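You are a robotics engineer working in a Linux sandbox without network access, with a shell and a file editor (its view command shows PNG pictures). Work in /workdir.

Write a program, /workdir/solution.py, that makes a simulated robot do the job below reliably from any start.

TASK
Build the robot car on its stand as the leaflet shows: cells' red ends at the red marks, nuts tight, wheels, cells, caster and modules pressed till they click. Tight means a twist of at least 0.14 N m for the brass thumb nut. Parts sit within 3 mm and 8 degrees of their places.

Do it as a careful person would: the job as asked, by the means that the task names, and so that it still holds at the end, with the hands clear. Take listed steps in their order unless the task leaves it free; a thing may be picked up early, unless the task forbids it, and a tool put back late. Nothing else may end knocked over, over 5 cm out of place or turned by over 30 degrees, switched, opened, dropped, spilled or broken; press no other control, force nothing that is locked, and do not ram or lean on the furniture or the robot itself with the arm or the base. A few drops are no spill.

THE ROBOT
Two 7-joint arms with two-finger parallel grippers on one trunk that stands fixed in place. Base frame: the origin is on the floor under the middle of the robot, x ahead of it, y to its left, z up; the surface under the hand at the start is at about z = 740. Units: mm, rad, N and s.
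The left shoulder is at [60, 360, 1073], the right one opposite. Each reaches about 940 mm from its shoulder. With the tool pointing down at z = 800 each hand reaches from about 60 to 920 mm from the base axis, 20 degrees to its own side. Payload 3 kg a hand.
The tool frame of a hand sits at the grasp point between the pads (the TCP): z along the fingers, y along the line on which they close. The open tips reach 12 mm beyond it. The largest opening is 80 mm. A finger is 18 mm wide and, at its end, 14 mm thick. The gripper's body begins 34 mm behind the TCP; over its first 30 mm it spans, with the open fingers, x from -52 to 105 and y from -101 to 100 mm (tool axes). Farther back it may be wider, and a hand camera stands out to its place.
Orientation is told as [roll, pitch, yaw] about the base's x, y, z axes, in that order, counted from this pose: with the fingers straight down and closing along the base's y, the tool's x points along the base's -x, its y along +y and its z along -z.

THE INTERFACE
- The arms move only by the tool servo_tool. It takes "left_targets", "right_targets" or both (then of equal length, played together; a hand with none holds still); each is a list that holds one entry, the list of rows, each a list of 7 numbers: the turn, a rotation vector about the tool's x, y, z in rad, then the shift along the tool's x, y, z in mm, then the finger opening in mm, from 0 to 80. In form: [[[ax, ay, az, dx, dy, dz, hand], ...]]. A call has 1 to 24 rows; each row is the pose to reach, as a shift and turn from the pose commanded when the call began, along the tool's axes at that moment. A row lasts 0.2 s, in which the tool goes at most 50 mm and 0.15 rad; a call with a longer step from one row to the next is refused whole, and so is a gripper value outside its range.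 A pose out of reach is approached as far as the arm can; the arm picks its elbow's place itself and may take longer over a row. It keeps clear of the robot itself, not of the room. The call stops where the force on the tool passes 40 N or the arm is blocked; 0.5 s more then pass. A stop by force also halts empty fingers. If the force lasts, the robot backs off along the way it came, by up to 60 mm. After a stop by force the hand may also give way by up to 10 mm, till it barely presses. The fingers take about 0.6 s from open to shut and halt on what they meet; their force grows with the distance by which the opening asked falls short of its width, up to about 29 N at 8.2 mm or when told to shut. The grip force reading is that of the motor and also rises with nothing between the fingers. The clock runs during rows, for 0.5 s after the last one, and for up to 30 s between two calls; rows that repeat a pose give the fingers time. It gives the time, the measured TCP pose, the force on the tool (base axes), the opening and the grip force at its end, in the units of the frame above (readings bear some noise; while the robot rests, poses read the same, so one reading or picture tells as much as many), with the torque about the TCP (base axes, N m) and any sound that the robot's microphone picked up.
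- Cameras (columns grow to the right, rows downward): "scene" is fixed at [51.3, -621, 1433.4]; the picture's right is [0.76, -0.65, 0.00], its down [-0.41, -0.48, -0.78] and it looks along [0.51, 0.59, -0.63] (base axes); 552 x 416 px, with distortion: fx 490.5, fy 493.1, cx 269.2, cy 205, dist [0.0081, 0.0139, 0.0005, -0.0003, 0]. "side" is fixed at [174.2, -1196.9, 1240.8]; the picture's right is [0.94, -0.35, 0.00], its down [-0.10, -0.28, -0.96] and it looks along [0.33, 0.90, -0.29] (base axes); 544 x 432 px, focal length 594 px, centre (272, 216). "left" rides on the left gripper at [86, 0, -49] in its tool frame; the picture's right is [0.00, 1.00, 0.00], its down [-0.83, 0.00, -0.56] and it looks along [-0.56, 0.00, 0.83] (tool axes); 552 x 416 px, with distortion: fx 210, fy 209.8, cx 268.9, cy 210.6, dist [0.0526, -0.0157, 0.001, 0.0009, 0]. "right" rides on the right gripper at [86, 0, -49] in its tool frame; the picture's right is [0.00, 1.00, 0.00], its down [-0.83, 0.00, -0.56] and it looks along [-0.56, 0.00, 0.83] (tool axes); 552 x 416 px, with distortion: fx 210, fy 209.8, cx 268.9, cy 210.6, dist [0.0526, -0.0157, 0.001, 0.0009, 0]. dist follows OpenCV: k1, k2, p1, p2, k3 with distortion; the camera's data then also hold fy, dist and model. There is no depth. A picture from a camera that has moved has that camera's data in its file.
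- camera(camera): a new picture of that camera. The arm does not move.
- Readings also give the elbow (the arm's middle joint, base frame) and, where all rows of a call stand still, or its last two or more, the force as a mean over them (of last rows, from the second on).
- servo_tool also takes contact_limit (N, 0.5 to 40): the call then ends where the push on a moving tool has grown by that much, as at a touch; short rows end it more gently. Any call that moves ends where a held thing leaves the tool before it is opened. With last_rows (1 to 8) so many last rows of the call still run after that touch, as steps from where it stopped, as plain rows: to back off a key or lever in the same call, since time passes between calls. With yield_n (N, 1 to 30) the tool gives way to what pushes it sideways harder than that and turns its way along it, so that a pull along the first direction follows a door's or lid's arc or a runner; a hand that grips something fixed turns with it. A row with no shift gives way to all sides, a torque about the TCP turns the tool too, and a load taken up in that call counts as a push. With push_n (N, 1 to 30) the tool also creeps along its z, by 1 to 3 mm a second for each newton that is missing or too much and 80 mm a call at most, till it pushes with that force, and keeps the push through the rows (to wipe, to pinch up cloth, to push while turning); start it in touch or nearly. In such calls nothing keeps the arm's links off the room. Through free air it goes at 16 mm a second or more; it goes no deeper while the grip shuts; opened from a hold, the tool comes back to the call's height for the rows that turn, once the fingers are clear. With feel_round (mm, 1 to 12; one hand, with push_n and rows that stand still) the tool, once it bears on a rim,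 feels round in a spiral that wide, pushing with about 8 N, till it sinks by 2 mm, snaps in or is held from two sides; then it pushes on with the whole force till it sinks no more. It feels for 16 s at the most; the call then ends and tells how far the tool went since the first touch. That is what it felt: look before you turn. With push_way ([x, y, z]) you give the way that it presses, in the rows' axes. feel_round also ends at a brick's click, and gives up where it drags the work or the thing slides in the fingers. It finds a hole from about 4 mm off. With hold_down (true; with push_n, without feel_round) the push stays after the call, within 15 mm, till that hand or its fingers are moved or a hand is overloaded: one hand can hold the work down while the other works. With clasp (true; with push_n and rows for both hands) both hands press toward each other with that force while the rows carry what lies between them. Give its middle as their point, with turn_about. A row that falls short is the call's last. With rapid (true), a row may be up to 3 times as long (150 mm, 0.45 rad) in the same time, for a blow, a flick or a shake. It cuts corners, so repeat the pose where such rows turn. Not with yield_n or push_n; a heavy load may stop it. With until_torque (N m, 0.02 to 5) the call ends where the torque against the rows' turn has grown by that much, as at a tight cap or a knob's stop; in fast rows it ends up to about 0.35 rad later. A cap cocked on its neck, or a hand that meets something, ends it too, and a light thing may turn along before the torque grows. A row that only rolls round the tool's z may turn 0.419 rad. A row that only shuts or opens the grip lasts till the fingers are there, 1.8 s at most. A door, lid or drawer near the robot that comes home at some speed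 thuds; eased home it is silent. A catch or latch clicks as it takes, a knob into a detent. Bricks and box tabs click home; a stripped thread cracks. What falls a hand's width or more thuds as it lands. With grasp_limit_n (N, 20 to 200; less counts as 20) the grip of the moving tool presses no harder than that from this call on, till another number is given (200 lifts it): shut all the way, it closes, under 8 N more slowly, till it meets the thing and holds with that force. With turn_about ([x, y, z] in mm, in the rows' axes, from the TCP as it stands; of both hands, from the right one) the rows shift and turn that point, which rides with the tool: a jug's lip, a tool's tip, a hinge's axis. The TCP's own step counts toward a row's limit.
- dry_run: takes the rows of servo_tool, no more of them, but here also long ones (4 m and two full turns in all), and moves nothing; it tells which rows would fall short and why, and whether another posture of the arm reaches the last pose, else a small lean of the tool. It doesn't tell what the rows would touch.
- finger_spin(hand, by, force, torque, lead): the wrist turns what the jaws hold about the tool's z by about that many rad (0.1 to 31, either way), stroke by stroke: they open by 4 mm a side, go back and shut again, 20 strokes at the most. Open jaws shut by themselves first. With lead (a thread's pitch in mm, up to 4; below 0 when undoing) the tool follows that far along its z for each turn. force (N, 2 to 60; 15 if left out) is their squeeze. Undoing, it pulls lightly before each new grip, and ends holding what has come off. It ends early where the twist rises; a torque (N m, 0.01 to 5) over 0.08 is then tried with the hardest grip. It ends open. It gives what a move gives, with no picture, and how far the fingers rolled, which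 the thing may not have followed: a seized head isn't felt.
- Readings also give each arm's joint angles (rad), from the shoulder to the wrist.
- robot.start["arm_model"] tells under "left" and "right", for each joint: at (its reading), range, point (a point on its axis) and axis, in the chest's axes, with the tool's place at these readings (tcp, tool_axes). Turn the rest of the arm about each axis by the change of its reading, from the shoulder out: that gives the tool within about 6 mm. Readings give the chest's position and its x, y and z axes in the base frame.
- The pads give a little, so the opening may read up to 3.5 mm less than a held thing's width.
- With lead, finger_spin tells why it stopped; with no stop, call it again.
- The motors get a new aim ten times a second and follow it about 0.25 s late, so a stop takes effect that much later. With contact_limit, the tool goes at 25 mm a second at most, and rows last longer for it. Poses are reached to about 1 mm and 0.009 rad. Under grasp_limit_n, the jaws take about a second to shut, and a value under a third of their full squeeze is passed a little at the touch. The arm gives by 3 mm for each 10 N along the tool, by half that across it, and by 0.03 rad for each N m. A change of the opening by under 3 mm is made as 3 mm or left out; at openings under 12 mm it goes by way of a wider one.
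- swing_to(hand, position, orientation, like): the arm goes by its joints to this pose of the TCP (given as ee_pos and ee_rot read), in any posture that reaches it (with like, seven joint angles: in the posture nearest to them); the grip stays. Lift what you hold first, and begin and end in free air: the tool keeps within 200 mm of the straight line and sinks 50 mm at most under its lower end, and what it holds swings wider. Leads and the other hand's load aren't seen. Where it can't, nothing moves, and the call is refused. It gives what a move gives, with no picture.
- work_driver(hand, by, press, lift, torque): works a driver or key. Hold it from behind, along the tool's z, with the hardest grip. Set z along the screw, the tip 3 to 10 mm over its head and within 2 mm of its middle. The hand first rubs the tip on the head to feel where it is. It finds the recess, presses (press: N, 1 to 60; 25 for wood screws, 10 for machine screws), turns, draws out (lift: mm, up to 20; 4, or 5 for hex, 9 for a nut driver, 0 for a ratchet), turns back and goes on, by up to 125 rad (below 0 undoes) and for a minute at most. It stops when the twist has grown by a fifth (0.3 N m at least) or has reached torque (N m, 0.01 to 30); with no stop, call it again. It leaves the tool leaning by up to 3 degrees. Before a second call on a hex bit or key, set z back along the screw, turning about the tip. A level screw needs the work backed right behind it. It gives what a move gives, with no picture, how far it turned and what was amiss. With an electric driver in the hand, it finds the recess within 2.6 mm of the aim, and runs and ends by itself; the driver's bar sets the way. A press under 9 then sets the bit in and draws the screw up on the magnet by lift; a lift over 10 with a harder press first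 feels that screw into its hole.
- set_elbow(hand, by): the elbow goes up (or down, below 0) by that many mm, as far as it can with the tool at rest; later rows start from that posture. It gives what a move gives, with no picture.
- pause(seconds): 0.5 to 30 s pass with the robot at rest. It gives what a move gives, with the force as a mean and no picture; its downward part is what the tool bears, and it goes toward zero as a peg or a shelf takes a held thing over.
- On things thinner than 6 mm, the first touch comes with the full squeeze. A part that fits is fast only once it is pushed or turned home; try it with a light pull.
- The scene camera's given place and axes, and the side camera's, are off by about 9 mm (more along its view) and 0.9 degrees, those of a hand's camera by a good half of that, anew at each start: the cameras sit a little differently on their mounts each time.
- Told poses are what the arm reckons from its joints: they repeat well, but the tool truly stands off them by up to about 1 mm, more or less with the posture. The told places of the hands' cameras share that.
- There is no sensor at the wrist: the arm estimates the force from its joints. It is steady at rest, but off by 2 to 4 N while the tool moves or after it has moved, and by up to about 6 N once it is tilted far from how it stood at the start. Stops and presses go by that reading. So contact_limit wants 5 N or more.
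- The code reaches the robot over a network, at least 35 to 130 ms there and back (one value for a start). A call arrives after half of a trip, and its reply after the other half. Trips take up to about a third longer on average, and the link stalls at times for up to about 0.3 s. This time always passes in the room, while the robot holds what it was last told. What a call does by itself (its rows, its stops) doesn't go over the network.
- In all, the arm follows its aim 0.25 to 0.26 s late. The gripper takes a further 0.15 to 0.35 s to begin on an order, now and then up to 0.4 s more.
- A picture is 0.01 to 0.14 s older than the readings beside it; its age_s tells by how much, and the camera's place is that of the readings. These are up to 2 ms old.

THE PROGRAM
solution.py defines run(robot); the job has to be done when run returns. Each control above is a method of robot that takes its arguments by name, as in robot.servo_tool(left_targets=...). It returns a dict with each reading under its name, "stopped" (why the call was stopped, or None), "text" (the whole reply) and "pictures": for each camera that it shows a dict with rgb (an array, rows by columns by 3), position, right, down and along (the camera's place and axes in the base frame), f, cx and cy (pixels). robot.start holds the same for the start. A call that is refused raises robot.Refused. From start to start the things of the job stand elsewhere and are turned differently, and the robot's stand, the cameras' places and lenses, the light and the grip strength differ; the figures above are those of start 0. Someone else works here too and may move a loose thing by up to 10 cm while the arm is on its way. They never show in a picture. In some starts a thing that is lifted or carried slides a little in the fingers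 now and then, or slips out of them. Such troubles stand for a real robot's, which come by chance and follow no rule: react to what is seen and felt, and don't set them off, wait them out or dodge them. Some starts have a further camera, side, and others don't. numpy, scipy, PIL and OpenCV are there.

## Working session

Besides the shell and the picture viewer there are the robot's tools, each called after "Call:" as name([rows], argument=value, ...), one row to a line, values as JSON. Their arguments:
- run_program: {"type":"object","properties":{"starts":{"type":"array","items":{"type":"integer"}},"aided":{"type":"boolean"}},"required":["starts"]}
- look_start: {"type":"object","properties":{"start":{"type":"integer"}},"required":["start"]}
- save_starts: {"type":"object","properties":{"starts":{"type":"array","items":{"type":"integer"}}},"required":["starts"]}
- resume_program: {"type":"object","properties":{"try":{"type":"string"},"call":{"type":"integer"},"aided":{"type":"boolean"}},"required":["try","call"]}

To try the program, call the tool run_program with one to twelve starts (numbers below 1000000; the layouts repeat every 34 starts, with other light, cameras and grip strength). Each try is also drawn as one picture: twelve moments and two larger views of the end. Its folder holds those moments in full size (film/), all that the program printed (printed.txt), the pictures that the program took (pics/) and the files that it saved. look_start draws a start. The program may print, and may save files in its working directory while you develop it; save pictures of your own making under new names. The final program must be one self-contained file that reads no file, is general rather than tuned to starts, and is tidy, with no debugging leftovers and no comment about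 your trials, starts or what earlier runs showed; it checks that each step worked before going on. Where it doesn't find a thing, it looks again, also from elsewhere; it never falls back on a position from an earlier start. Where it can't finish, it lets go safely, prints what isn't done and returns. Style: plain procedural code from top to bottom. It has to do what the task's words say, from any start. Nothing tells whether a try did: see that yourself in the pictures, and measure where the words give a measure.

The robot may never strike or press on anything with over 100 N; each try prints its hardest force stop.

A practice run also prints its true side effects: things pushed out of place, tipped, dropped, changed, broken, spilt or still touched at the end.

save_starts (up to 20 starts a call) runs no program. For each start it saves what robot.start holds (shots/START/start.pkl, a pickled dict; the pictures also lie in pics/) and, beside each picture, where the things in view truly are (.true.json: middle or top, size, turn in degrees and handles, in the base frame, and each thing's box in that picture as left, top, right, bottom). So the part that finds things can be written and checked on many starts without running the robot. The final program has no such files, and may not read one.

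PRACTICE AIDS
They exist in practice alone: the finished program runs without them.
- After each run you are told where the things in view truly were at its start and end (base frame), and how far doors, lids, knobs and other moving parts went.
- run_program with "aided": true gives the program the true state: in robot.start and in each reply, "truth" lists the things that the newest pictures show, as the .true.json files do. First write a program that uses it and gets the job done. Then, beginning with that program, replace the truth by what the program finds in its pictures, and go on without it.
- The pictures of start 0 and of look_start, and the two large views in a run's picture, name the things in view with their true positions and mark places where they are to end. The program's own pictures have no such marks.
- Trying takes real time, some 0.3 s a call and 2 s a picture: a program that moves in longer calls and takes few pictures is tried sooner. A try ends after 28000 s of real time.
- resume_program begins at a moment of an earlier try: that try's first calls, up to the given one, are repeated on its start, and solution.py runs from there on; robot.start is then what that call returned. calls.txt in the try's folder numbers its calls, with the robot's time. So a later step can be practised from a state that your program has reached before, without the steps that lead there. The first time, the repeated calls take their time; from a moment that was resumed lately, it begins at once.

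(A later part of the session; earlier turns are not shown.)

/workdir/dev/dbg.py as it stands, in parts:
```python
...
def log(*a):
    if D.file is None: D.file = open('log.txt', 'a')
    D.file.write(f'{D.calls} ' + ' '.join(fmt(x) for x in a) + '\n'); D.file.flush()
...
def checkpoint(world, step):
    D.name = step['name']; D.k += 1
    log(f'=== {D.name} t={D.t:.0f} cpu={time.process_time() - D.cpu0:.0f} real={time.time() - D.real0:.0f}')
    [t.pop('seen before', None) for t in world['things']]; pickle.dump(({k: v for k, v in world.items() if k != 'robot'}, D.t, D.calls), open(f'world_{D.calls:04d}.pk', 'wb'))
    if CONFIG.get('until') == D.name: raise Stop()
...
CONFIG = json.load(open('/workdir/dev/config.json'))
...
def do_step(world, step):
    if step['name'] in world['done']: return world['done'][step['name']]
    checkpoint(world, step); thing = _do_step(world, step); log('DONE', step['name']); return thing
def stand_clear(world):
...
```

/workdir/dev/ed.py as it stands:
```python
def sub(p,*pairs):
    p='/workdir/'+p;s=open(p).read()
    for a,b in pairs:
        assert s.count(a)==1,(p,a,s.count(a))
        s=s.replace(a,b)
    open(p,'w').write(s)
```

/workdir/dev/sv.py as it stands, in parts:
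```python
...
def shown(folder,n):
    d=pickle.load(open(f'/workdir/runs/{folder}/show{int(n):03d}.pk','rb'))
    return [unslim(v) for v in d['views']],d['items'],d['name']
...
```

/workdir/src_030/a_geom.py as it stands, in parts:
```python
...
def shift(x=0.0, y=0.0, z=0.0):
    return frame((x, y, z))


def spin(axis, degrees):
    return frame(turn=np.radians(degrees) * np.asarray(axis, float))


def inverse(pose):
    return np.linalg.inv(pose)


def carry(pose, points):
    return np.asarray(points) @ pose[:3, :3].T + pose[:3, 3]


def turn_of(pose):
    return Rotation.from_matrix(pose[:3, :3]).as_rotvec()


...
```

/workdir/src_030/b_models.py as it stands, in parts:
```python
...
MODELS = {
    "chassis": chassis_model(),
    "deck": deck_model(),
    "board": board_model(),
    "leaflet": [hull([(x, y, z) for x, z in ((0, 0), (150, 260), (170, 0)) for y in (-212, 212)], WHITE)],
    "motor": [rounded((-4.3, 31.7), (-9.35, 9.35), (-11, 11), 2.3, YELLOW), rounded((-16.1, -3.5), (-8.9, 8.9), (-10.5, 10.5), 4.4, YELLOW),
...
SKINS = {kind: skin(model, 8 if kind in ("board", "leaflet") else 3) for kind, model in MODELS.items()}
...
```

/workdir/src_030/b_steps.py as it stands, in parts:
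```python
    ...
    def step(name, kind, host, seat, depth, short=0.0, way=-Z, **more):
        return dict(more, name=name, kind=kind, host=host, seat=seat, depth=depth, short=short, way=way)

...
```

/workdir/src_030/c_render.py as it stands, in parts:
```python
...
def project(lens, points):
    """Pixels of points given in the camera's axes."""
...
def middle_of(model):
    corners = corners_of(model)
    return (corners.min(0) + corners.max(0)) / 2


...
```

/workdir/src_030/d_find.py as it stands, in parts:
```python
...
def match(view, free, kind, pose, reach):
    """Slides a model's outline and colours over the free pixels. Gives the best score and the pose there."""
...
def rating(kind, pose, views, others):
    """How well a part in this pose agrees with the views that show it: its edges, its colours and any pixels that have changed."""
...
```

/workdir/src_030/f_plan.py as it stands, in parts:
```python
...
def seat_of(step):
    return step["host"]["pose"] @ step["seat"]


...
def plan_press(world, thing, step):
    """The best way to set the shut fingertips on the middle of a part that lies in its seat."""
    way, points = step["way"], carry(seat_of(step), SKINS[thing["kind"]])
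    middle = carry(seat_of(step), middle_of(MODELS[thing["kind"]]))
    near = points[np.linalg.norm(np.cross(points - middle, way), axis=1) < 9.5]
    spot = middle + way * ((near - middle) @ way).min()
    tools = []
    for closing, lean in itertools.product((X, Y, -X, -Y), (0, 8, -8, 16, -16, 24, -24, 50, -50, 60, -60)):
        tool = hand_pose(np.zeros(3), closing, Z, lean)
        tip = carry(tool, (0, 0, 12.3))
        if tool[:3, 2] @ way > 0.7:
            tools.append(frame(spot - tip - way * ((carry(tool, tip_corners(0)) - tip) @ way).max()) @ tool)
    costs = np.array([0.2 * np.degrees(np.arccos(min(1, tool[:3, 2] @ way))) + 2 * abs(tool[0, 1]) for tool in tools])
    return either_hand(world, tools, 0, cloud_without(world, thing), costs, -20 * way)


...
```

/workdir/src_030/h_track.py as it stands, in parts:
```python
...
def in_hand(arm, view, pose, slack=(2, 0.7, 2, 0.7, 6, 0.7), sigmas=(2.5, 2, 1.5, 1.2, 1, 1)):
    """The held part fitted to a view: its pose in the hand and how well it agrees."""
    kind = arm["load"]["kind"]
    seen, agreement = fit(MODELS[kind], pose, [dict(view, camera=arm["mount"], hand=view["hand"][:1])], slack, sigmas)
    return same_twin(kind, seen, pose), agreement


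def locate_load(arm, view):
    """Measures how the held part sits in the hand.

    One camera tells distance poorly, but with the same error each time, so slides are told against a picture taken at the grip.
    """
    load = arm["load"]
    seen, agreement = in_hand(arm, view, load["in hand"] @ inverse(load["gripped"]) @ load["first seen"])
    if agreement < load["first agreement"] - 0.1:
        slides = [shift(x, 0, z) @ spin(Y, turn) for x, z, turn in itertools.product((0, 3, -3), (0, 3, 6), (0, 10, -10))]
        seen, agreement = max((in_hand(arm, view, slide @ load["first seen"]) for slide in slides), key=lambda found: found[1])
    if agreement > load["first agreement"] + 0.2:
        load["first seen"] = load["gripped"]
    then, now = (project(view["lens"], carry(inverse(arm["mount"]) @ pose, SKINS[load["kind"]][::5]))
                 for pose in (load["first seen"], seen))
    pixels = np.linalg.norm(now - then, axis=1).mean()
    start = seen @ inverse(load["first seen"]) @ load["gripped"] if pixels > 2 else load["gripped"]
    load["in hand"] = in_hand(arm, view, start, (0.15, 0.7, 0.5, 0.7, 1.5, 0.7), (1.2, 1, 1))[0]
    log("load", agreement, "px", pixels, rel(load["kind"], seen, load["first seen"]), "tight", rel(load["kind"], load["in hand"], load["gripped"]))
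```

```bash
cd /workdir; export OMP_NUM_THREADS=1 OPENBLAS_NUM_THREADS=1; python - <<'E'
import glob,re
n=0
for f in sorted(glob.glob('runs/02[6-9]_*/log.txt')+glob.glob('runs/030_*/log.txt')):
    L=open(f).read().split('\n');name=''
    for i,l in enumerate(L):
        if '===' in l: name=l.split('=== ')[1].split(' t=')[0]
        if ' first ' in l: first=l.split()[2];fs=L[i+1].split()[-1]
        m=re.match(r'(\d+) load (\S+) px (\S+) (.*)',l)
        if m:
            n+=1
            if float(m[3])>2:
                nxt=next((x for x in L[i+1:i+12] if re.match(r'\d+ (in|set|SETBACK) ',x)),'')
                print(f[5:-8],name,fs,L[i+1].split()[-1] if 'show' in L[i+1] else '-',first,m[2],m[3],m[4].split('tight')[1],'|',nxt[4:28])
print(n)
E
```

```text
026_start49 left cell 22 - 0.20 0.82 15.94  [-4.5 0.9 -4.4 | 0.1 -0.0 0.3] | set (0.1 0.1 -0.4) (1.8 
026_start49 right cell 29 - 0.74 0.65 3.26  [0.7 -0.3 -2.4 | -0.0 -4.9 0.2] | SETBACK it has slid in t
026_start49 right lamp 117 - 0.36 0.49 3.16  [0.6 1.7 -0.5 | -0.3 0.5 0.5] |  set (-0.6 0.1 1.0) (1.4
026_start49 right lamp 120 - 0.67 0.56 2.48  [-0.5 1.2 -0.0 | 0.4 -1.4 0.4] |  in (-0.2 -0.6 6.0) (-0.
026_start51 right cell 17 - 0.72 0.63 2.07  [1.0 -0.2 -1.7 | -0.0 -3.1 -0.1] | in (-1.1 -1.5 8.4) (-2.3
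026_start51 servo 57 - 0.84 0.77 5.79  [-2.6 0.2 -2.5 | -0.1 -12.0 -0.3] | set (-0.1 0.2 0.2) (4.1 
026_start51 buzzer 84 - 0.90 0.74 2.40  [-3.5 0.0 1.0 | 0.1 -0.5 -0.0] | in (0.5 -0.1 4.0) (-0.9 
026_start51 left lamp 96 - 0.70 0.70 2.84  [0.2 -0.2 0.6 | 0.1 6.8 0.0] | set (0.6 -0.0 0.4) (3.0 
026_start51 right lamp 104 - 0.73 0.66 2.13  [-1.0 -0.5 -0.1 | -0.2 -9.0 -0.0] |  set (0.1 -0.0 0.0) (2.9
026_start51 right lamp 110 - 0.83 0.80 2.19  [0.6 -0.2 0.3 | 0.5 4.4 -0.1] |  set (0.4 -0.2 0.8) (-1.
026_start51 sonar 124 - 0.86 0.79 5.07  [0.6 -0.1 2.0 | 0.3 -0.1 0.2] |  in (-0.6 -0.4 0.5) (-1.
026_start51 sonar 124 - 0.86 0.79 5.59  [0.1 -0.2 2.7 | 0.1 3.3 -0.2] |  in (-0.6 -0.4 0.5) (-1.
026_start52 left motor 33 - 0.58 0.54 7.11  [3.2 -0.4 1.0 | -0.2 -9.0 -0.5] | in (0.6 0.1 22.2) (0.8 -
026_start52 left motor 33 - 0.58 0.50 7.64  [2.2 -0.3 2.5 | -0.8 -12.0 -0.8] | SETBACK it has slid in t
026_start52 left lamp 112 - 0.75 0.82 5.37  [2.1 -0.0 0.5 | 1.0 14.7 -0.9] |  set (1.1 0.7 1.1) (-0.5
026_start53 caster 16 - 0.56 0.75 2.93  [2.3 -0.2 -2.0 | 0.0 -1.8 0.0] | set (0.2 0.3 0.1) (-0.7 
026_start53 left cell 23 - 0.29 0.78 12.79  [-2.5 0.2 -2.9 | -3.6 -0.0 -1.4] | set (0.2 0.1 -0.1) (0.6 
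026_start53 left lamp 107 - 0.45 0.85 3.00  [-0.7 -0.2 -1.0 | -0.1 -3.0 0.2] |  set (-0.0 -0.3 -0.1) (0
026_start53 left lamp 110 - 0.75 0.56 2.40  [0.6 -1.5 -0.4 | 0.4 1.7 -0.5] |  in (0.9 -0.2 6.0) (0.2 
026_start54 caster 9 - 0.53 0.55 5.04  [1.4 0.1 1.2 | 0.1 4.6 -0.3] | set (0.0 0.2 1.3) (2.1 2
026_start54 caster 12 - 0.81 0.72 7.18  [1.9 -0.1 1.9 | 0.0 -0.5 -0.0] | in (0.1 0.2 1.8) (2.9 -2
026_start54 caster 12 - 0.81 0.76 6.09  [1.0 -0.1 2.2 | 0.6 -2.5 -0.5] | in (0.1 0.2 1.8) (2.9 -2
026_start54 right cell 20 - 0.72 0.65 3.63  [0.3 0.4 -2.1 | 0.1 -3.5 -1.4] | in (0.3 -0.3 10.4) (1.9 
026_start54 left motor 24 - 0.76 0.60 6.98  [0.4 -0.4 3.6 | 1.1 10.9 0.1] | in (0.1 0.1 3.4) (2.0 -0
026_start54 servo 62 - 0.65 0.81 10.51  [-0.2 -0.5 -6.7 | -0.2 -20.8 -0.5] | set (0.6 -0.6 0.1) (-1.6
026_start54 controller 69 - 0.79 0.57 3.47  [-2.5 -0.6 2.7 | -0.4 0.5 -1.1] | in (0.1 0.2 1.2) (-0.1 0
026_start54 controller 69 - 0.79 0.57 3.49  [-2.6 -0.6 2.9 | 0.3 0.5 -1.2] | in (0.1 0.2 1.2) (-0.1 0
026_start54 radio 76 - 0.41 0.60 7.57  [2.3 0.4 1.9 | 0.3 15.8 0.0] | set (0.4 0.3 0.0) (-1.7 
026_start54 radio 79 - 0.75 0.80 3.31  [-1.6 -0.0 -1.0 | -0.3 0.0 0.1] | set (0.1 0.5 -0.2) (-1.3
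026_start54 sonar 121 - 0.62 0.62 4.95  [-0.9 -0.9 2.0 | 6.3 -3.9 -4.8] |  set (0.6 -0.6 -0.5) (2.
026_start54 sonar 124 - 0.81 0.68 5.30  [-1.2 -0.0 3.2 | -0.0 -0.3 -0.1] |  in (0.1 -0.3 4.3) (1.0 
026_start54 sonar 124 - 0.81 0.60 5.18  [-0.0 -0.2 2.4 | 0.4 -1.8 0.9] |  in (0.1 -0.3 4.3) (1.0 
026_start55 radio 76 - 0.90 0.80 6.71  [-3.8 -0.2 0.1 | 0.0 -11.5 -0.2] | in (0.2 -0.2 4.0) (0.0 0
026_start55 radio 76 - 0.90 0.80 8.46  [-3.4 -0.3 -0.8 | 0.0 -13.2 0.1] | in (-0.0 0.5 4.3) (0.9 0
026_start55 right lamp 106 - 0.73 0.59 2.47  [0.3 1.1 -0.2 | -0.6 1.6 0.0] |  in (0.4 -0.2 6.8) (-2.3
026_start56 left motor 18 - 0.70 0.62 7.75  [2.8 -0.3 1.0 | -0.7 -5.6 -0.5] | in (-0.7 0.5 19.7) (-3.3
026_start56 left motor 18 - 0.70 0.67 2.32  [0.9 -0.4 -0.6 | -0.3 2.2 0.2] | in (-0.3 -0.1 17.0) (-3.
026_start56 left wheel 30 - 0.63 0.74 2.29  [0.5 -0.2 0.8 | 0.0 -1.4 -0.1] | in (-0.0 1.2 0.5) (-2.2 
026_start56 left wheel 30 - 0.63 0.75 2.20  [0.4 -0.2 0.8 | 0.0 -1.2 -0.3] | in (-0.0 1.2 0.5) (-2.2 
026_start56 buzzer 74 - 0.65 0.96 3.32  [-0.9 -0.1 -1.5 | -0.1 -9.7 0.1] | set (-0.1 0.1 0.4) (1.0 
026_start56 left lamp 82 - 0.59 0.77 2.36  [1.2 -0.2 -0.2 | 0.0 2.8 0.1] | set (0.2 -0.2 1.4) (-0.1
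026_start56 left lamp 85 - 0.77 0.65 13.22  [4.7 -0.9 3.3 | 0.5 28.1 -0.3] | SETBACK it has slid in t
026_start56 right lamp 96 - 0.46 0.80 2.17  [1.1 -0.1 -0.9 | -0.0 3.1 0.1] | set (0.2 0.3 1.6) (1.0 -
026_start56 sonar 113 - 0.73 0.55 10.82  [-2.7 1.0 7.8 | 0.6 -2.6 0.3] |  in (-0.0 0.8 0.6) (-2.2
026_start56 sonar 123 - 0.82 0.56 12.16  [1.7 0.1 4.7 | -0.5 -10.7 0.4] |  in (-0.2 -0.6 0.1) (-1.
026_start57 prepare 7 - 0.34 0.59 2.93  [2.3 0.3 -1.5 | 0.3 -10.2 -0.3] | et (0.1 -0.1 2.4) (0.9 2
026_start57 caster 10 - 0.45 0.35 2.33  [-1.5 1.1 1.0 | -0.3 -6.2 1.1] | set (0.4 -0.2 -0.1) (-0.
026_start57 left cell 17 - 0.81 0.84 2.03  [2.1 0.1 -1.1 | 0.0 0.9 -0.3] | SETBACK it has slid in t
026_start57 left cell 17 - 0.81 0.66 2.01  [0.8 -0.5 -1.6 | -0.0 -1.9 0.8] | SETBACK it has slid in t
026_start57 left cell 24 - 0.69 0.69 2.78  [-1.0 -0.7 1.0 | 0.0 1.4 0.4] | in (-0.3 0.3 5.9) (-0.5 
026_start57 right cell 28 - 0.39 0.64 3.53  [-3.5 -0.2 1.6 | 0.0 -1.5 -0.5] | in (-0.2 0.2 10.3) (0.9 
026_start57 left motor 32 - 0.57 0.50 2.87  [-1.4 -0.7 2.8 | 1.5 1.2 0.2] | in (0.1 -0.0 3.3) (1.5 1
026_start57 right motor 53 - 0.40 0.64 15.97  [1.9 -0.2 6.2 | -0.4 2.2 -0.3] | set (0.0 0.3 0.5) (1.3 0
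026_start57 right motor 59 - 0.62 0.58 4.60  [1.0 0.0 -2.3 | -1.4 -7.1 -0.3] | in (-0.0 -0.3 12.5) (-0.
026_start57 front nut 83 - 0.15 0.72 3.33  [-2.1 -0.2 1.4 | 0.4 2.3 -0.0] | in (-0.5 -0.5 5.0) (1.0 
026_start57 front nut 83 - 0.15 0.63 3.12  [-2.2 -0.2 1.6 | 0.5 2.6 -0.0] | in (-0.5 -0.5 5.0) (1.0 
026_start57 radio 105 - 0.93 0.77 3.98  [1.4 -0.1 0.1 | 0.2 14.1 0.2] |  in (0.3 -0.1 4.2) (0.2 
026_start58 right cell 17 - 0.75 0.72 4.97  [1.8 0.5 -4.3 | 0.2 -5.0 -1.5] | SETBACK it has slid in t
026_start58 left wheel 38 - 0.59 0.81 2.26  [0.4 -0.2 -0.5 | 0.5 1.6 -0.3] | set (0.2 0.0 0.4) (-0.9 
026_start58 servo 70 - 0.76 0.72 9.26  [-4.4 -0.1 -3.6 | -1.0 -19.5 0.5] | set (-0.0 0.4 0.5) (1.1 
026_start58 right lamp 114 - 0.64 0.56 2.46  [-3.6 0.2 1.9 | 0.3 -6.2 -0.1] |  set (0.1 0.0 0.0) (0.9 
026_start59 prepare 4 - 0.53 0.86 3.37  [-1.8 -0.2 0.9 | -0.3 -5.9 0.8] | et (-0.1 -0.2 -0.1) (-0.
026_start59 left cell 14 - 0.54 0.62 3.57  [2.4 -0.2 0.2 | 0.1 -1.0 -0.2] | in (0.7 -0.1 8.5) (-1.0 
026_start59 right wheel 39 - 0.64 0.72 5.56  [1.3 -0.1 2.2 | -0.3 2.1 0.2] | set (-0.1 -0.6 0.0) (0.8
026_start59 servo 59 - 0.60 0.74 2.68  [-2.5 -1.0 1.4 | 1.0 -6.1 -0.6] | set (-0.3 -0.2 0.0) (0.9
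026_start59 controller 69 - 0.74 0.77 3.98  [-0.1 -0.1 2.5 | -0.1 -4.5 0.0] | in (0.3 0.3 1.5) (1.7 0.
026_start59 controller 69 - 0.74 0.69 4.25  [-0.2 -0.2 2.6 | -0.0 -4.6 0.2] | in (0.3 0.3 1.5) (1.7 0.
026_start59 radio 73 - 0.71 0.92 2.72  [0.1 -0.1 -0.3 | 0.0 -10.5 -0.1] | set (-0.1 0.1 0.8) (-0.8
026_start59 buzzer 89 - 0.76 0.95 3.61  [-1.1 0.0 -0.7 | -0.1 -11.3 0.1] | set (0.4 -0.0 0.7) (-0.2
026_start59 sonar 121 - 0.77 0.67 2.91  [-2.8 -0.2 1.3 | -0.1 -10.1 -0.0] |  in (0.8 -0.4 5.0) (-1.0
027_start60 caster 13 - 0.74 0.69 2.57  [-0.1 -0.0 0.8 | -0.1 1.5 0.2] | set (-0.0 0.3 -0.7) (-1.
027_start60 right wheel 48 - 0.56 0.81 13.34  [3.0 -0.2 5.1 | -1.3 0.5 0.7] | set (0.1 -0.3 0.2) (1.4 
027_start60 servo 67 - 0.69 0.81 2.32  [1.9 0.5 0.1 | 0.2 4.3 -0.1] | set (0.2 0.5 1.7) (-0.7 
027_start60 left lamp 100 - 0.74 0.72 2.46  [-3.9 0.2 3.7 | 0.0 3.4 0.1] |  set (-0.3 0.1 -1.1) (-1
027_start60 right lamp 113 - 0.76 0.70 2.14  [2.6 -0.4 -0.9 | 0.5 8.2 0.0] |  set (0.3 0.0 2.6) (-2.0
027_start62 servo 54 - 0.70 0.69 3.21  [1.5 0.4 -1.9 | -0.2 -4.6 0.3] | set (0.3 1.0 0.2) (-2.5 
027_start62 right lamp 94 - 0.64 0.64 2.61  [-1.7 0.3 1.2 | 0.1 -8.9 0.2] | set (0.1 -0.3 0.7) (-1.5
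027_start63 caster 12 - 0.54 0.47 3.59  [-2.5 -0.3 0.9 | -0.0 -12.9 0.7] | set (0.8 -0.2 0.8) (-1.5
027_start63 left motor 27 28 0.38 0.57 2.99  [-2.3 -0.0 1.3 | -0.1 3.0 0.7] | in (0.2 0.3 15.7) (1.6 0
027_start63 deck 51 52 0.64 0.42 10.50  [-2.8 -0.2 2.8 | -0.2 -3.7 0.1] | in (0.4 0.4 16.1) (-2.3 
027_start63 radio 77 - 0.72 0.77 2.63  [0.6 -0.2 -0.6 | -0.2 2.4 0.4] | set (0.7 -0.2 1.3) (-0.4
027_start64 caster 4 - 0.26 0.30 5.84  [-3.4 -1.8 -0.8 | -0.4 -14.8 1.0] | et (0.3 -0.5 0.4) (-1.5 
027_start64 right cell 15 - 0.56 0.52 4.14  [-2.3 -0.4 -1.1 | -0.0 -4.7 -0.2] | set (0.1 -0.2 5.2) (-0.7
027_start64 radio 73 - 0.52 0.59 3.45  [-1.0 1.6 -0.5 | -1.5 -1.5 1.5] | set (0.3 -0.0 0.9) (-0.8
027_start64 radio 84 - 0.77 0.77 3.89  [-0.2 -0.1 -1.2 | 0.2 -0.4 -0.2] | set (-0.2 -0.2 0.1) (1.7
027_start64 buzzer 91 - 0.88 0.95 3.77  [-0.7 0.1 -0.4 | 0.1 -5.1 -0.1] |  set (0.4 0.3 0.3) (1.9 
027_start64 sonar 132 133 0.80 0.70 2.94  [-1.9 -0.0 0.7 | -0.4 -11.5 0.2] |  in (0.0 -0.1 3.8) (0.3 
027_start66 caster 3 - 0.48 0.61 2.39  [3.1 -0.4 -2.4 | -0.3 6.6 0.4] | et (0.4 0.3 -0.0) (0.5 0
027_start66 left wheel 36 - 0.66 0.81 6.91  [2.0 -0.1 1.3 | -0.4 -0.1 0.2] | set (0.1 0.2 0.9) (-2.1 
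027_start67 servo 61 - 0.61 0.76 3.05  [1.9 -0.4 1.6 | 0.2 7.7 -0.3] | set (0.1 -0.7 0.9) (-1.8
027_start67 radio 72 - 0.52 0.78 3.84  [-1.0 0.0 -1.4 | 0.7 0.3 -0.3] | set (0.0 0.9 -0.5) (0.8 
027_start67 right lamp 96 - 0.62 0.70 2.88  [-2.4 -0.0 0.1 | -0.3 -6.8 0.3] | set (0.1 0.6 0.2) (0.5 -
027_start68 left wheel 31 32 0.26 0.50 2.42  [0.7 0.1 0.2 | 0.0 -2.9 0.7] | in (-0.0 0.2 -0.4) (0.9 
027_start68 servo 58 - 0.62 0.74 5.69  [1.6 1.6 -4.7 | 0.9 -6.5 0.6] | set (0.0 -0.5 0.3) (1.6 
027_start68 radio 72 - 0.77 0.72 11.01  [-2.6 -0.4 -3.3 | -0.2 -2.6 0.2] | set (0.7 -0.2 0.0) (1.5 
027_start68 buzzer 79 - 0.77 0.97 4.53  [-0.9 -0.0 -1.7 | -0.0 -11.0 0.0] | set (-0.3 -0.1 -0.2) (2.
027_start68 left lamp 91 - 0.63 0.79 2.74  [0.5 -0.2 0.4 | -0.6 5.1 0.6] | set (-0.5 -0.1 1.5) (2.1
027_start69 caster 6 - 0.62 0.79 2.30  [2.1 -0.0 -1.0 | 0.1 6.5 -0.1] | et (-0.2 -0.0 2.2) (1.5 
027_start69 servo 59 - 0.86 0.76 7.17  [-2.8 0.2 -2.5 | 0.8 -13.7 0.1] | set (0.2 -0.7 0.6) (-0.7
027_start69 radio 83 - 0.55 0.88 2.89  [0.6 0.0 -2.0 | 1.8 0.7 -1.0] | set (0.0 -0.1 -0.1) (-1.
027_start69 buzzer 93 - 0.93 0.91 4.79  [-1.2 -0.2 2.8 | -0.1 11.9 0.0] | set (0.5 0.3 -0.2) (-0.2
028_start61 caster 3 - 0.79 0.79 2.10  [1.2 -0.0 -0.6 | -0.1 6.0 -0.3] | et (0.6 -0.7 1.0) (1.0 0
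028_start61 left motor 18 19 0.65 0.65 2.42  [-0.7 -0.1 1.4 | 0.4 3.0 0.2] | in (-0.0 -0.1 4.2) (0.7 
028_start65 left cell 13 - 0.50 0.91 2.15  [0.7 -0.7 -0.2 | 1.3 0.0 0.9] | set (0.2 -0.4 0.3) (2.6 
028_start65 left motor 24 25 0.71 0.58 7.42  [0.5 -0.4 3.0 | 1.5 11.2 0.1] | in (0.0 0.2 7.3) (-1.3 -
028_start65 right lamp 104 - 0.64 0.78 2.01  [-1.1 0.1 0.5 | 0.2 -6.3 -0.2] |  set (0.1 0.1 0.9) (-2.3
028_start70 radio 70 - 0.74 0.85 4.88  [-1.8 -0.1 0.0 | 0.1 -1.3 0.3] | set (0.0 0.3 -0.4) (2.2 
028_start70 left lamp 85 - 0.80 0.81 2.19  [-0.5 -0.3 -1.0 | -0.3 -4.3 0.7] | set (0.4 0.5 0.7) (1.0 -
028_start70 left lamp 89 90 0.79 0.80 4.00  [-3.3 -0.3 2.4 | 0.6 10.3 -0.3] | SETBACK it has slid in t
028_start71 prepare 4 - 0.71 0.79 2.03  [-0.1 -0.0 0.6 | 0.5 3.6 -0.2] | et (-0.1 -0.1 0.4) (0.4 
028_start71 right wheel 48 49 0.42 0.33 5.70  [1.1 -0.0 -1.3 | -0.1 -8.0 -0.2] | in (0.4 -5.5 0.3) (0.8 -
028_start71 front nut 64 65 0.25 0.80 2.47  [-1.0 0.1 -0.5 | -0.3 0.6 -0.0] | in (-0.4 -0.1 5.4) (1.0 
028_start71 rear nut 68 69 0.44 0.66 3.49  [-1.2 0.2 -0.6 | -0.3 -0.6 0.1] | in (0.8 -0.1 4.5) (3.4 1
028_start71 servo 75 - 0.84 0.78 3.25  [-4.9 0.5 2.2 | -0.8 -8.7 -0.0] | set (-0.2 -0.3 1.9) (-0.
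028_start71 right lamp 112 - 0.60 0.65 3.06  [-0.9 0.1 -0.5 | -0.9 -4.6 1.2] |  set (0.4 -0.2 0.3) (0.7
028_start72 servo 54 - 0.55 0.75 6.55  [3.0 0.5 2.4 | 0.3 12.7 0.3] | set (0.1 0.1 1.0) (0.7 -
028_start73 sonar 109 - 0.51 0.80 3.07  [4.8 -1.0 -1.9 | 0.3 13.8 1.0] |  set (0.1 -0.3 -0.2) (-1
028_start74 left cell 7 8 0.55 0.67 5.73  [-4.8 -0.8 0.2 | 0.1 -4.5 1.0] | in (0.0 0.1 5.9) (-1.4 0
028_start74 radio 75 - 0.67 0.87 2.54  [-0.2 -0.2 -1.1 | 0.5 0.4 -0.2] | set (0.3 0.3 0.7) (-1.1 
028_start75 caster 8 9 -0.15 0.30 6.92  [1.9 3.1 -0.2 | 0.5 15.7 0.7] | in (0.7 -0.8 15.3) (-2.0
028_start75 servo 59 - 0.89 0.81 6.00  [-4.0 0.2 -1.4 | 0.2 -13.3 -0.2] | set (0.0 -0.7 0.4) (-2.3
028_start75 radio 70 - 0.84 0.83 19.45  [7.3 -0.2 6.5 | 0.0 20.6 -0.1] | set (0.1 0.2 0.5) (-1.5 
028_start75 right lamp 97 - 0.65 0.66 2.04  [-1.9 -0.1 1.2 | -0.6 -1.1 0.1] |  set (0.3 -0.4 1.0) (-1.
028_start76 caster 8 - 0.81 0.81 2.28  [-1.4 -0.2 -0.3 | 0.1 -7.6 0.8] | set (0.3 -0.3 -0.5) (-0.
028_start76 servo 56 - 0.81 0.84 2.08  [0.8 -0.7 -0.6 | -0.3 3.4 -1.0] | set (0.7 0.7 1.2) (-1.2 
028_start77 prepare 4 - 0.70 0.63 14.75  [3.0 -0.5 5.6 | -0.2 7.7 0.2] | et (-0.0 -0.0 0.2) (-0.3
028_start77 right motor 27 28 0.80 0.76 6.75  [0.5 -0.1 3.3 | -0.3 3.8 -0.0] | in (0.1 -0.2 3.9) (-0.7 
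028_start77 left wheel 35 - 0.48 0.84 2.76  [-1.0 -0.1 -0.6 | -0.2 0.3 0.1] | set (0.2 -0.3 1.5) (0.4 
028_start77 left wheel 38 39 0.73 0.74 2.49  [-0.2 -0.1 0.4 | 0.0 0.5 -0.0] | in (0.1 0.4 -0.0) (0.6 1
028_start77 servo 58 - 0.81 0.83 7.94  [-1.2 -0.2 4.6 | -0.2 -1.2 0.1] | set (0.1 0.2 -0.2) (0.3 
028_start77 radio 75 - 0.57 0.87 3.37  [1.5 -1.4 -1.8 | 0.2 0.8 0.2] | set (0.7 -0.5 -0.4) (0.2
028_start77 sonar 117 - 0.80 0.72 3.99  [-0.8 -0.3 2.4 | -0.2 -1.5 -0.1] |  set (0.1 0.0 1.0) (0.0 
028_start79 caster 6 7 0.80 0.57 2.17  [-1.0 0.7 0.5 | -0.3 -2.9 0.6] | n (-0.2 -0.2 11.1) (-0.7
028_start79 caster 6 9 0.80 0.41 7.06  [-6.3 -0.7 8.4 | 0.7 -19.9 -0.3] | in (-0.2 0.2 7.0) (0.5 -
028_start79 radio 81 - 0.72 0.92 4.00  [-0.1 -1.6 -0.6 | 0.7 2.2 0.1] | set (0.5 0.6 0.7) (0.8 -
030_start80 right cell 15 16 0.73 0.67 2.33  [0.1 0.6 0.8 | -0.0 -1.5 -1.8] | in (-0.5 1.0 9.6) (-1.3 
030_start80 radio 71 72 0.92 0.87 10.67  [1.2 -0.2 5.6 | 0.7 -1.3 0.2] | in (-0.4 0.8 2.5) (-0.8 
030_start80 buzzer 75 - 0.70 0.86 2.39  [-0.2 -0.0 -1.0 | 0.0 -3.6 0.0] | set (0.3 0.5 0.1) (-2.3 
030_start80 right lamp 92 - 0.82 0.81 3.61  [1.6 -0.2 1.0 | 0.2 2.0 0.2] |  set (0.8 0.1 1.1) (-2.4
030_start80 sonar 110 111 0.74 0.67 2.69  [-1.7 0.1 0.6 | 0.1 -10.3 0.6] |  in (-0.4 0.2 3.7) (-1.6
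030_start81 left wheel 34 35 0.34 0.32 2.14  [1.1 -0.3 -0.1 | -0.1 -3.1 -2.0] | in (0.2 5.8 0.2) (1.3 0.
030_start82 left cell 33 34 0.59 0.83 4.39  [3.4 -0.2 -3.9 | -0.0 5.7 0.3] | SETBACK it has slid in t
030_start82 right cell 44 45 0.51 0.74 2.02  [-0.2 -0.1 -0.8 | -0.0 0.4 -0.0] | in (0.2 0.1 10.3) (0.4 -
030_start82 left motor 48 49 0.61 0.67 2.13  [-0.0 0.0 0.4 | -0.1 3.0 0.3] | in (0.1 0.2 3.8) (0.9 -0
030_start82 right lamp 119 - 0.72 0.72 2.49  [-0.5 -0.0 -0.5 | 0.0 -5.9 0.1] |  set (0.5 -0.1 -0.1) (-1
030_start82 right lamp 123 124 0.78 0.89 3.77  [-1.4 -0.1 1.6 | 0.1 1.8 -0.2] |  in (0.1 -0.1 2.3) (-2.3
030_start83 caster 3 4 0.79 0.72 3.26  [3.1 -0.5 -1.2 | 0.8 0.4 -0.8] | n (-0.7 -0.8 8.7) (-1.7 
030_start83 left cell 8 - 0.20 0.87 7.99  [1.6 -0.3 -5.1 | 0.6 -0.0 0.2] | set (0.6 -0.3 0.5) (0.9 
030_start83 sonar 113 114 0.71 0.63 2.36  [1.2 -0.4 -2.2 | -0.8 -11.3 -0.5] |  in (0.3 -0.2 8.9) (0.2 
030_start83 sonar 113 116 0.71 0.77 2.64  [-1.0 -0.1 -1.4 | -0.5 -11.6 -0.4] |  in (0.1 -0.4 5.2) (-1.1
030_start84 left cell 29 30 0.77 0.65 5.84  [-2.9 0.4 -0.9 | -0.2 -8.0 -1.0] | in (0.3 0.0 9.0) (0.6 -0
030_start84 left cell 48 49 0.64 0.57 3.34  [0.7 -0.0 0.8 | 0.0 2.3 0.1] | in (0.9 -0.4 6.8) (9.2 1
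030_start85 radio 71 - 0.85 0.88 2.26  [0.2 -0.0 0.5 | 0.0 2.8 0.1] | set (0.3 0.5 2.0) (-2.3 
030_start85 driver 107 108 0.85 0.81 5.66  [-0.7 -0.1 3.3 | -0.3 -0.6 0.0] |  in (-0.7 -0.4 8.9) (-0.
030_start87 left cell 20 - 0.18 0.78 6.98  [-2.3 0.4 -1.6 | -0.4 0.0 -2.4] | set (-0.3 0.3 0.0) (0.9 
030_start87 servo 70 - 0.72 0.81 3.05  [-3.1 0.2 0.1 | 0.9 -5.3 -0.4] | set (0.0 0.1 0.2) (-0.9 
030_start87 left lamp 103 - 0.62 0.61 2.80  [-0.3 -0.0 -0.4 | -0.2 -7.5 -0.0] |  set (-0.1 0.1 1.0) (0.5
030_start87 right lamp 112 - 0.76 0.82 2.41  [1.1 -0.3 0.4 | -0.2 7.6 0.3] |  set (0.3 -0.1 0.6) (-2.
030_start88 left motor 19 20 0.74 0.62 2.70  [-1.4 -0.1 3.1 | 0.9 1.0 0.1] | in (0.2 -0.1 3.9) (0.3 0
030_start88 servo 55 - 0.68 0.85 2.42  [-2.0 -0.2 0.3 | 0.1 -2.1 0.3] | set (0.3 0.2 -0.2) (-1.7
030_start89 left cell 7 8 0.63 0.64 2.61  [-2.3 -0.7 1.3 | 0.0 0.1 1.4] | in (0.3 0.0 7.3) (1.8 0.
030_start89 left wheel 25 - 0.78 0.78 6.31  [0.3 0.0 1.6 | 0.1 5.2 -0.1] | set (-0.1 -0.8 1.1) (0.6
030_start89 left wheel 28 29 0.24 0.39 4.68  [3.0 0.2 -0.4 | 0.1 -6.7 -1.5] | in (0.3 3.6 0.3) (2.6 1.
030_start89 right wheel 35 36 0.24 0.50 3.68  [1.0 0.2 0.7 | 0.0 -4.7 1.1] | in (-0.3 -6.2 0.1) (0.7 
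030_start89 servo 57 - 0.78 0.78 2.16  [1.2 -0.0 -0.1 | 0.2 3.0 0.3] | set (0.9 -0.0 0.7) (0.6 
030_start90 right cell 14 15 0.59 0.66 2.72  [-3.7 -0.2 1.4 | -0.0 -2.1 -0.4] | in (0.6 0.4 10.3) (-0.8 
030_start90 servo 53 - 0.82 0.79 2.10  [0.4 -0.7 -0.5 | 1.1 2.7 -1.0] | set (0.6 -0.0 0.6) (0.6 
030_start90 controller 63 64 0.74 0.78 2.90  [-0.7 -0.3 2.4 | -0.7 -3.8 -0.6] | in (0.5 -0.2 1.2) (-1.8 
030_start91 left motor 24 25 0.73 0.60 2.28  [-1.4 -0.0 2.6 | -0.1 -1.1 0.3] | in (0.5 -0.1 15.3) (1.7 
030_start91 servo 60 - 0.75 0.84 5.62  [-3.1 -0.1 -2.1 | -0.6 -11.5 -0.3] | set (0.4 0.3 -0.2) (0.7 
030_start91 left lamp 86 - 0.27 0.73 2.57  [-0.5 -0.9 0.1 | -0.3 4.7 -0.1] | set (0.5 -0.3 0.2) (0.1 
030_start91 right lamp 99 - 0.82 0.81 5.03  [2.5 -0.3 0.3 | 0.1 12.6 0.0] |  set (0.4 0.2 1.9) (2.4 
030_start91 sonar 111 - 0.78 0.68 2.08  [-3.9 -0.8 2.5 | 0.1 1.5 0.5] |  set (-0.1 0.1 -0.1) (1.
030_start95 caster 3 - 0.52 0.44 2.60  [0.5 0.1 -0.1 | -0.0 -10.8 -0.5] | et (-0.4 0.3 0.5) (2.3 1
030_start95 left motor 21 22 0.73 0.52 11.76  [1.5 -0.6 6.8 | 1.0 8.8 -2.3] | in (-0.5 -0.3 11.8) (-0.
030_start95 left motor 21 24 0.73 0.66 7.24  [-1.0 -0.3 6.0 | -0.1 -9.6 -0.3] | in (0.3 -0.7 4.0) (1.4 1
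030_start95 servo 58 - 0.77 0.78 3.44  [-1.3 -0.1 -1.1 | -0.0 -4.9 -0.4] | set (-0.6 0.2 0.3) (2.3 
030_start95 radio 78 79 0.89 0.91 10.44  [-1.1 0.0 6.4 | 0.6 0.2 0.0] | in (-0.1 0.4 1.1) (0.8 -
030_start95 buzzer 82 - 0.76 0.96 5.06  [-0.9 -0.0 -1.9 | -0.2 -12.8 0.1] | set (-0.3 0.1 0.1) (1.9 
030_start95 left lamp 90 - 0.67 0.81 2.50  [-1.4 0.2 0.4 | 0.1 -7.7 0.0] |  set (0.4 0.2 1.1) (2.8 
030_start95 sonar 111 - 0.63 0.74 3.76  [0.8 -0.0 2.0 | -0.2 2.0 -0.7] |  set (-0.3 -0.1 0.6) (-0
030_start95 sonar 122 123 0.77 0.67 2.64  [-2.0 -0.1 0.4 | -0.5 -9.8 -0.2] |  in (-0.2 0.2 3.2) (1.6 
030_start95 sonar 122 125 0.77 0.68 3.89  [3.1 -0.1 -4.8 | 0.2 18.3 -0.7] |  in (0.3 0.3 3.6) (0.8 1
1390
```

```bash
cd /workdir/dev; export OMP_NUM_THREADS=1 OPENBLAS_NUM_THREADS=1; cat > t80.py <<'E'
from sv import *
import glob,re
def pairs(minpx=2):
    out=[]
    for f in sorted(glob.glob('/workdir/runs/02[7-9]_*/log.txt')+glob.glob('/workdir/runs/030_*/log.txt')):
        L=open(f).read().split('\n');run=f.split('/')[-2];used=None
        for i,l in enumerate(L):
            if ' first ' in l: fs=L[i+1].split()[-1]
            m=re.match(r'(\d+) load (\S+) px (\S+) (.*)',l)
            if m and 'show' in L[i+1] and float(m[3])>minpx and used!=fs:
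                out.append((run,int(fs),int(L[i+1].split()[-1]),float(m[3])))
            if m: used=fs
    return out
def setup(run,a,b):
    va,ia,_=shown(run,a);vb,ib,name=shown(run,b)
    kind,gripped=ia[0]
    load={'kind':kind,'in hand':gripped,'gripped':gripped}
    arm={'load':load,'mount':va[0]['camera']}
    load['first seen'],load['first agreement']=in_hand(arm,va[0],gripped)
    return arm,va[0],vb[0],ib[0][1],name
def px(arm,view,p,q):
    a,b=(project(view['lens'],carry(inverse(arm['mount'])@pose,SKINS[arm['load']['kind']][::5])) for pose in (p,q))
    return np.linalg.norm(a-b,axis=1).mean()
if __name__=='__main__':
    for run,a,b,p in pairs():
        arm,va,vb,got,name=setup(run,a,b);load=arm['load'];kind=load['kind']
        seen,ag=in_hand(arm,vb,load['first seen'])
        if ag<load['first agreement']-0.1:
            slides=[shift(x,0,z)@spin(Y,turn) for x,z,turn in itertools.product((0,3,-3),(0,3,6),(0,10,-10))]
            seen,ag=max((in_hand(arm,vb,s@load['first seen']) for s in slides),key=lambda f:f[1])
        still,ag2=in_hand(arm,vb,load['first seen'],(0.3,0.3,0.3,0.3,0.7,0.3),(1.2,1,1))
        v=dict(vb,camera=arm['mount'],hand=vb['hand'][:1])
        print(run,name,a,b,f"first {load['first agreement']:.2f} slid {ag:.2f} px {px(arm,vb,seen,load['first seen']):.1f} rate {rating(kind,seen,[v],[]):.2f}| still {ag2:.2f} px {px(arm,vb,still,load['first seen']):.1f} rate {rating(kind,still,[v],[]):.2f}")
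E
python t80.py
```

```text
027_start63 left motor 27 28 first 0.38 slid 0.57 px 3.0 rate 0.76| still 0.40 px 0.7 rate 0.58
027_start63 deck 51 52 first 0.64 slid 0.42 px 10.5 rate 0.56| still 0.29 px 2.0 rate 0.45
027_start64 sonar 132 133 first 0.80 slid 0.70 px 2.9 rate 0.73| still 0.69 px 0.2 rate 0.72
027_start68 left wheel 31 32 first 0.26 slid 0.50 px 2.1 rate 0.60| still 0.30 px 0.8 rate 0.46
028_start61 left motor 18 19 first 0.65 slid 0.65 px 2.4 rate 0.76| still 0.50 px 0.5 rate 0.71
028_start65 left motor 24 25 first 0.71 slid 0.58 px 7.4 rate 0.66| still 0.60 px 0.3 rate 0.76
028_start70 left lamp 89 90 first 0.79 slid 0.80 px 4.0 rate 0.53| still 0.78 px 0.2 rate 0.71
028_start71 right wheel 48 49 first 0.42 slid 0.33 px 5.7 rate 0.48| still -0.24 px 1.3 rate 0.02
028_start71 front nut 64 65 first 0.25 slid 0.80 px 0.8 rate 0.84| still 0.77 px 0.7 rate 0.81
028_start71 rear nut 68 69 first 0.44 slid 0.66 px 4.0 rate 0.74| still 0.26 px 1.3 rate 0.46
028_start74 left cell 7 8 first 0.55 slid 0.67 px 5.7 rate 0.72| still 0.44 px 0.5 rate 0.54
028_start75 caster 8 9 first -0.15 slid 0.30 px 6.4 rate 0.27| still 0.30 px 0.7 rate 0.24
028_start77 right motor 27 28 first 0.80 slid 0.76 px 6.7 rate 0.91| still 0.45 px 1.6 rate 0.65
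028_start77 left wheel 38 39 first 0.73 slid 0.74 px 2.5 rate 0.88| still 0.68 px 2.2 rate 0.84
028_start79 caster 6 7 first 0.80 slid 0.57 px 2.2 rate 0.47| still 0.58 px 1.3 rate 0.46
030_start80 right cell 15 16 first 0.73 slid 0.67 px 2.3 rate 0.69| still 0.59 px 1.6 rate 0.66
030_start80 radio 71 72 first 0.92 slid 0.87 px 10.7 rate 0.77| still 0.22 px 0.3 rate 0.20
030_start80 sonar 110 111 first 0.74 slid 0.67 px 2.7 rate 0.70| still 0.69 px 0.1 rate 0.73
030_start81 left wheel 34 35 first 0.34 slid 0.32 px 2.1 rate 0.46| still 0.39 px 0.8 rate 0.49
030_start82 left cell 33 34 first 0.59 slid 0.83 px 3.2 rate 0.74| still 0.37 px 1.6 rate 0.53
030_start82 right cell 44 45 first 0.51 slid 0.74 px 3.1 rate 0.74| still 0.42 px 1.3 rate 0.52
030_start82 left motor 48 49 first 0.61 slid 0.67 px 2.1 rate 0.78| still 0.49 px 0.4 rate 0.70
030_start82 right lamp 123 124 first 0.78 slid 0.89 px 3.8 rate 0.80| still 0.58 px 2.9 rate 0.75
030_start83 caster 3 4 first 0.79 slid 0.72 px 3.3 rate 0.55| still 0.52 px 1.5 rate 0.46
030_start83 sonar 113 114 first 0.71 slid 0.63 px 2.4 rate 0.90| still 0.75 px 1.3 rate 0.84
030_start84 left cell 29 30 first 0.77 slid 0.65 px 5.8 rate 0.61| still 0.63 px 1.5 rate 0.64
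030_start84 left cell 48 49 first 0.64 slid 0.57 px 3.3 rate 0.64| still 0.55 px 0.3 rate 0.59
030_start85 driver 107 108 first 0.85 slid 0.81 px 5.7 rate 0.80| still 0.38 px 0.6 rate 0.37
030_start88 left motor 19 20 first 0.74 slid 0.62 px 2.7 rate 0.76| still 0.58 px 0.7 rate 0.75
030_start89 left cell 7 8 first 0.63 slid 0.64 px 2.6 rate 0.70| still 0.43 px 1.2 rate 0.55
030_start89 left wheel 28 29 first 0.24 slid 0.39 px 4.7 rate 0.46| still 0.18 px 0.7 rate 0.37
030_start89 right wheel 35 36 first 0.24 slid 0.50 px 3.3 rate 0.60| still 0.13 px 0.4 rate 0.33
030_start90 right cell 14 15 first 0.59 slid 0.66 px 2.7 rate 0.71| still 0.36 px 1.7 rate 0.51
030_start90 controller 63 64 first 0.74 slid 0.78 px 2.9 rate 0.84| still 0.37 px 1.1 rate 0.63
030_start91 left motor 24 25 first 0.73 slid 0.60 px 2.3 rate 0.77| still 0.61 px 0.5 rate 0.77
030_start95 left motor 21 22 first 0.73 slid 0.52 px 11.8 rate 0.62| still 0.34 px 1.6 rate 0.43
030_start95 radio 78 79 first 0.89 slid 0.91 px 10.4 rate 0.87| still 0.32 px 1.5 rate 0.31
030_start95 sonar 122 123 first 0.77 slid 0.67 px 2.6 rate 0.66| still 0.70 px 0.1 rate 0.68
```

```bash
cd /workdir/dev; export OMP_NUM_THREADS=1 OPENBLAS_NUM_THREADS=1; python - <<'E'
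from ed import sub
sub('src/h_track.py',('''key=lambda found: found[1])
    if agreement > load["first agreement"] + 0.2:''','''key=lambda found: found[1])
    unmoved = in_hand(arm, view, load["first seen"], (0.3, 0.3, 0.3, 0.3, 0.7, 0.3), (1.2, 1, 1))
    if unmoved[1] > agreement - 0.06:
        seen, agreement = unmoved
    if agreement > load["first agreement"] + 0.2:'''),
('''so slides are told against a picture taken at the grip.
''','''so slides are told against a picture taken at the grip.
    Edges behind the part can look like a slide, so that has to fit clearly better than none.
'''))
sub('src/f_plan.py',('''    """The best way to set the shut fingertips on the middle of a part that lies in its seat."""
    way, points = step["way"], carry(seat_of(step), SKINS[thing["kind"]])
    middle = carry(seat_of(step), middle_of(MODELS[thing["kind"]]))
''','''    """The best way to set the shut fingertips on a part that lies in its seat: on its middle, or on the high end of a cell that leans."""
    way, points = step["way"], carry(seat_of(step), SKINS[thing["kind"]])
    along = 22 * np.clip(thing["pose"][2, 0] / 0.05, -1, 1) * (thing["kind"] == "cell")
    middle = carry(seat_of(step), middle_of(MODELS[thing["kind"]]) + along * X)
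'''))
s=open('dbg.py').read()
s=s.replace("    checkpoint(world, step); thing = _do_step","    checkpoint(world, step); exec(CONFIG.pop('hack', '')); thing = _do_step")
open('dbg.py','w').write(s)
E
python - <<'E'
from t80 import *
for run,a,b in [('030_start84',29,30),('028_start65',24,25),('028_start70',89,90),('030_start80',110,111),('030_start95',122,123),('030_start83',113,114),('030_start80',71,72),('030_start95',21,22)]:
    arm,va,vb,got,name=setup(run,a,b);load=arm['load'];kind=load['kind']
    locate_load(arm,vb)
    m=middle_of(MODELS[kind])
    f=lambda a,b:np.r_[carry(a,m)-carry(b,m),np.degrees(turn_of(a@inverse(b)))].round(1)
    print(run,name,f(got,load['gripped']),f(load['in hand'],load['gripped']))
E
cd ..; grep -n "" runs/030_start84/calls.txt | sed -n '330,335p' | cut -c1-150; grep -n "def either_hand" -A16 src/f_plan.py; grep -n "def next_part" -A14 src/*.py
```

```text
330:330 628.2 s servo_tool
331:331 629.2 s servo_tool
332:332 629.4 s camera
333:333 632.8 s servo_tool
334:334 637.8 s swing_to
335:335 638.9 s pause
343:def either_hand(world, tools, opening, cloud, costs, back=None):
344-    """The best of some tool poses, for whichever hand suits it: (arm, posture above, tool pose)."""
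345-    options = [(*best_pose(world, arm, tools, opening, cloud, costs + 2 * is_parked(arm), back), arm) for arm in world["arms"].values()]
346-    cost, k, above, arm = min(options, key=lambda option: option[0])
347-    if cost == np.inf:
348-        raise Setback("no hand can get there")
349-    return arm, above, tools[k]
350-
351-
352-def plan_press(world, thing, step):
353-    """The best way to set the shut fingertips on a part that lies in its seat: on its middle, or on the high end of a cell that leans."""
354-    way, points = step["way"], carry(seat_of(step), SKINS[thing["kind"]])
355-    along = 22 * np.clip(thing["pose"][2, 0] / 0.05, -1, 1) * (thing["kind"] == "cell")
356-    middle = carry(seat_of(step), middle_of(MODELS[thing["kind"]]) + along * X)
357-    near = points[np.linalg.norm(np.cross(points - middle, way), axis=1) < 9.5]
358-    spot = middle + way * ((near - middle) @ way).min()
359-    tools = []
src/f_plan.py:403:def next_part(world, step):
src/f_plan.py-404-    """Of the parts that would do for a step, the nearest; for a motor, the one that lies the right way up."""
src/f_plan.py-405-    seat = seat_of(step)
src/f_plan.py-406-    parts = [thing for thing in world["things"] if thing["kind"] == step["kind"] and thing["state"] == "loose"]
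src/f_plan.py-407-    return min(parts, default=None, key=lambda thing: length(middle_at(thing) - seat[:3, 3])
src/f_plan.py-408-               + 10 * (thing["kind"] == "motor") * tilt_between("motor", thing["pose"], seat))Traceback (most recent call last):
  File "<stdin>", line 4, in <module>
  File "/workdir/src/h_track.py", line 269, in locate_load
    log("load", agreement, "px", pixels, rel(load["kind"], seen, load["first seen"]), "tight", rel(load["kind"], load["in hand"], load["gripped"]))
                                         ^^^
NameError: name 'rel' is not defined
```

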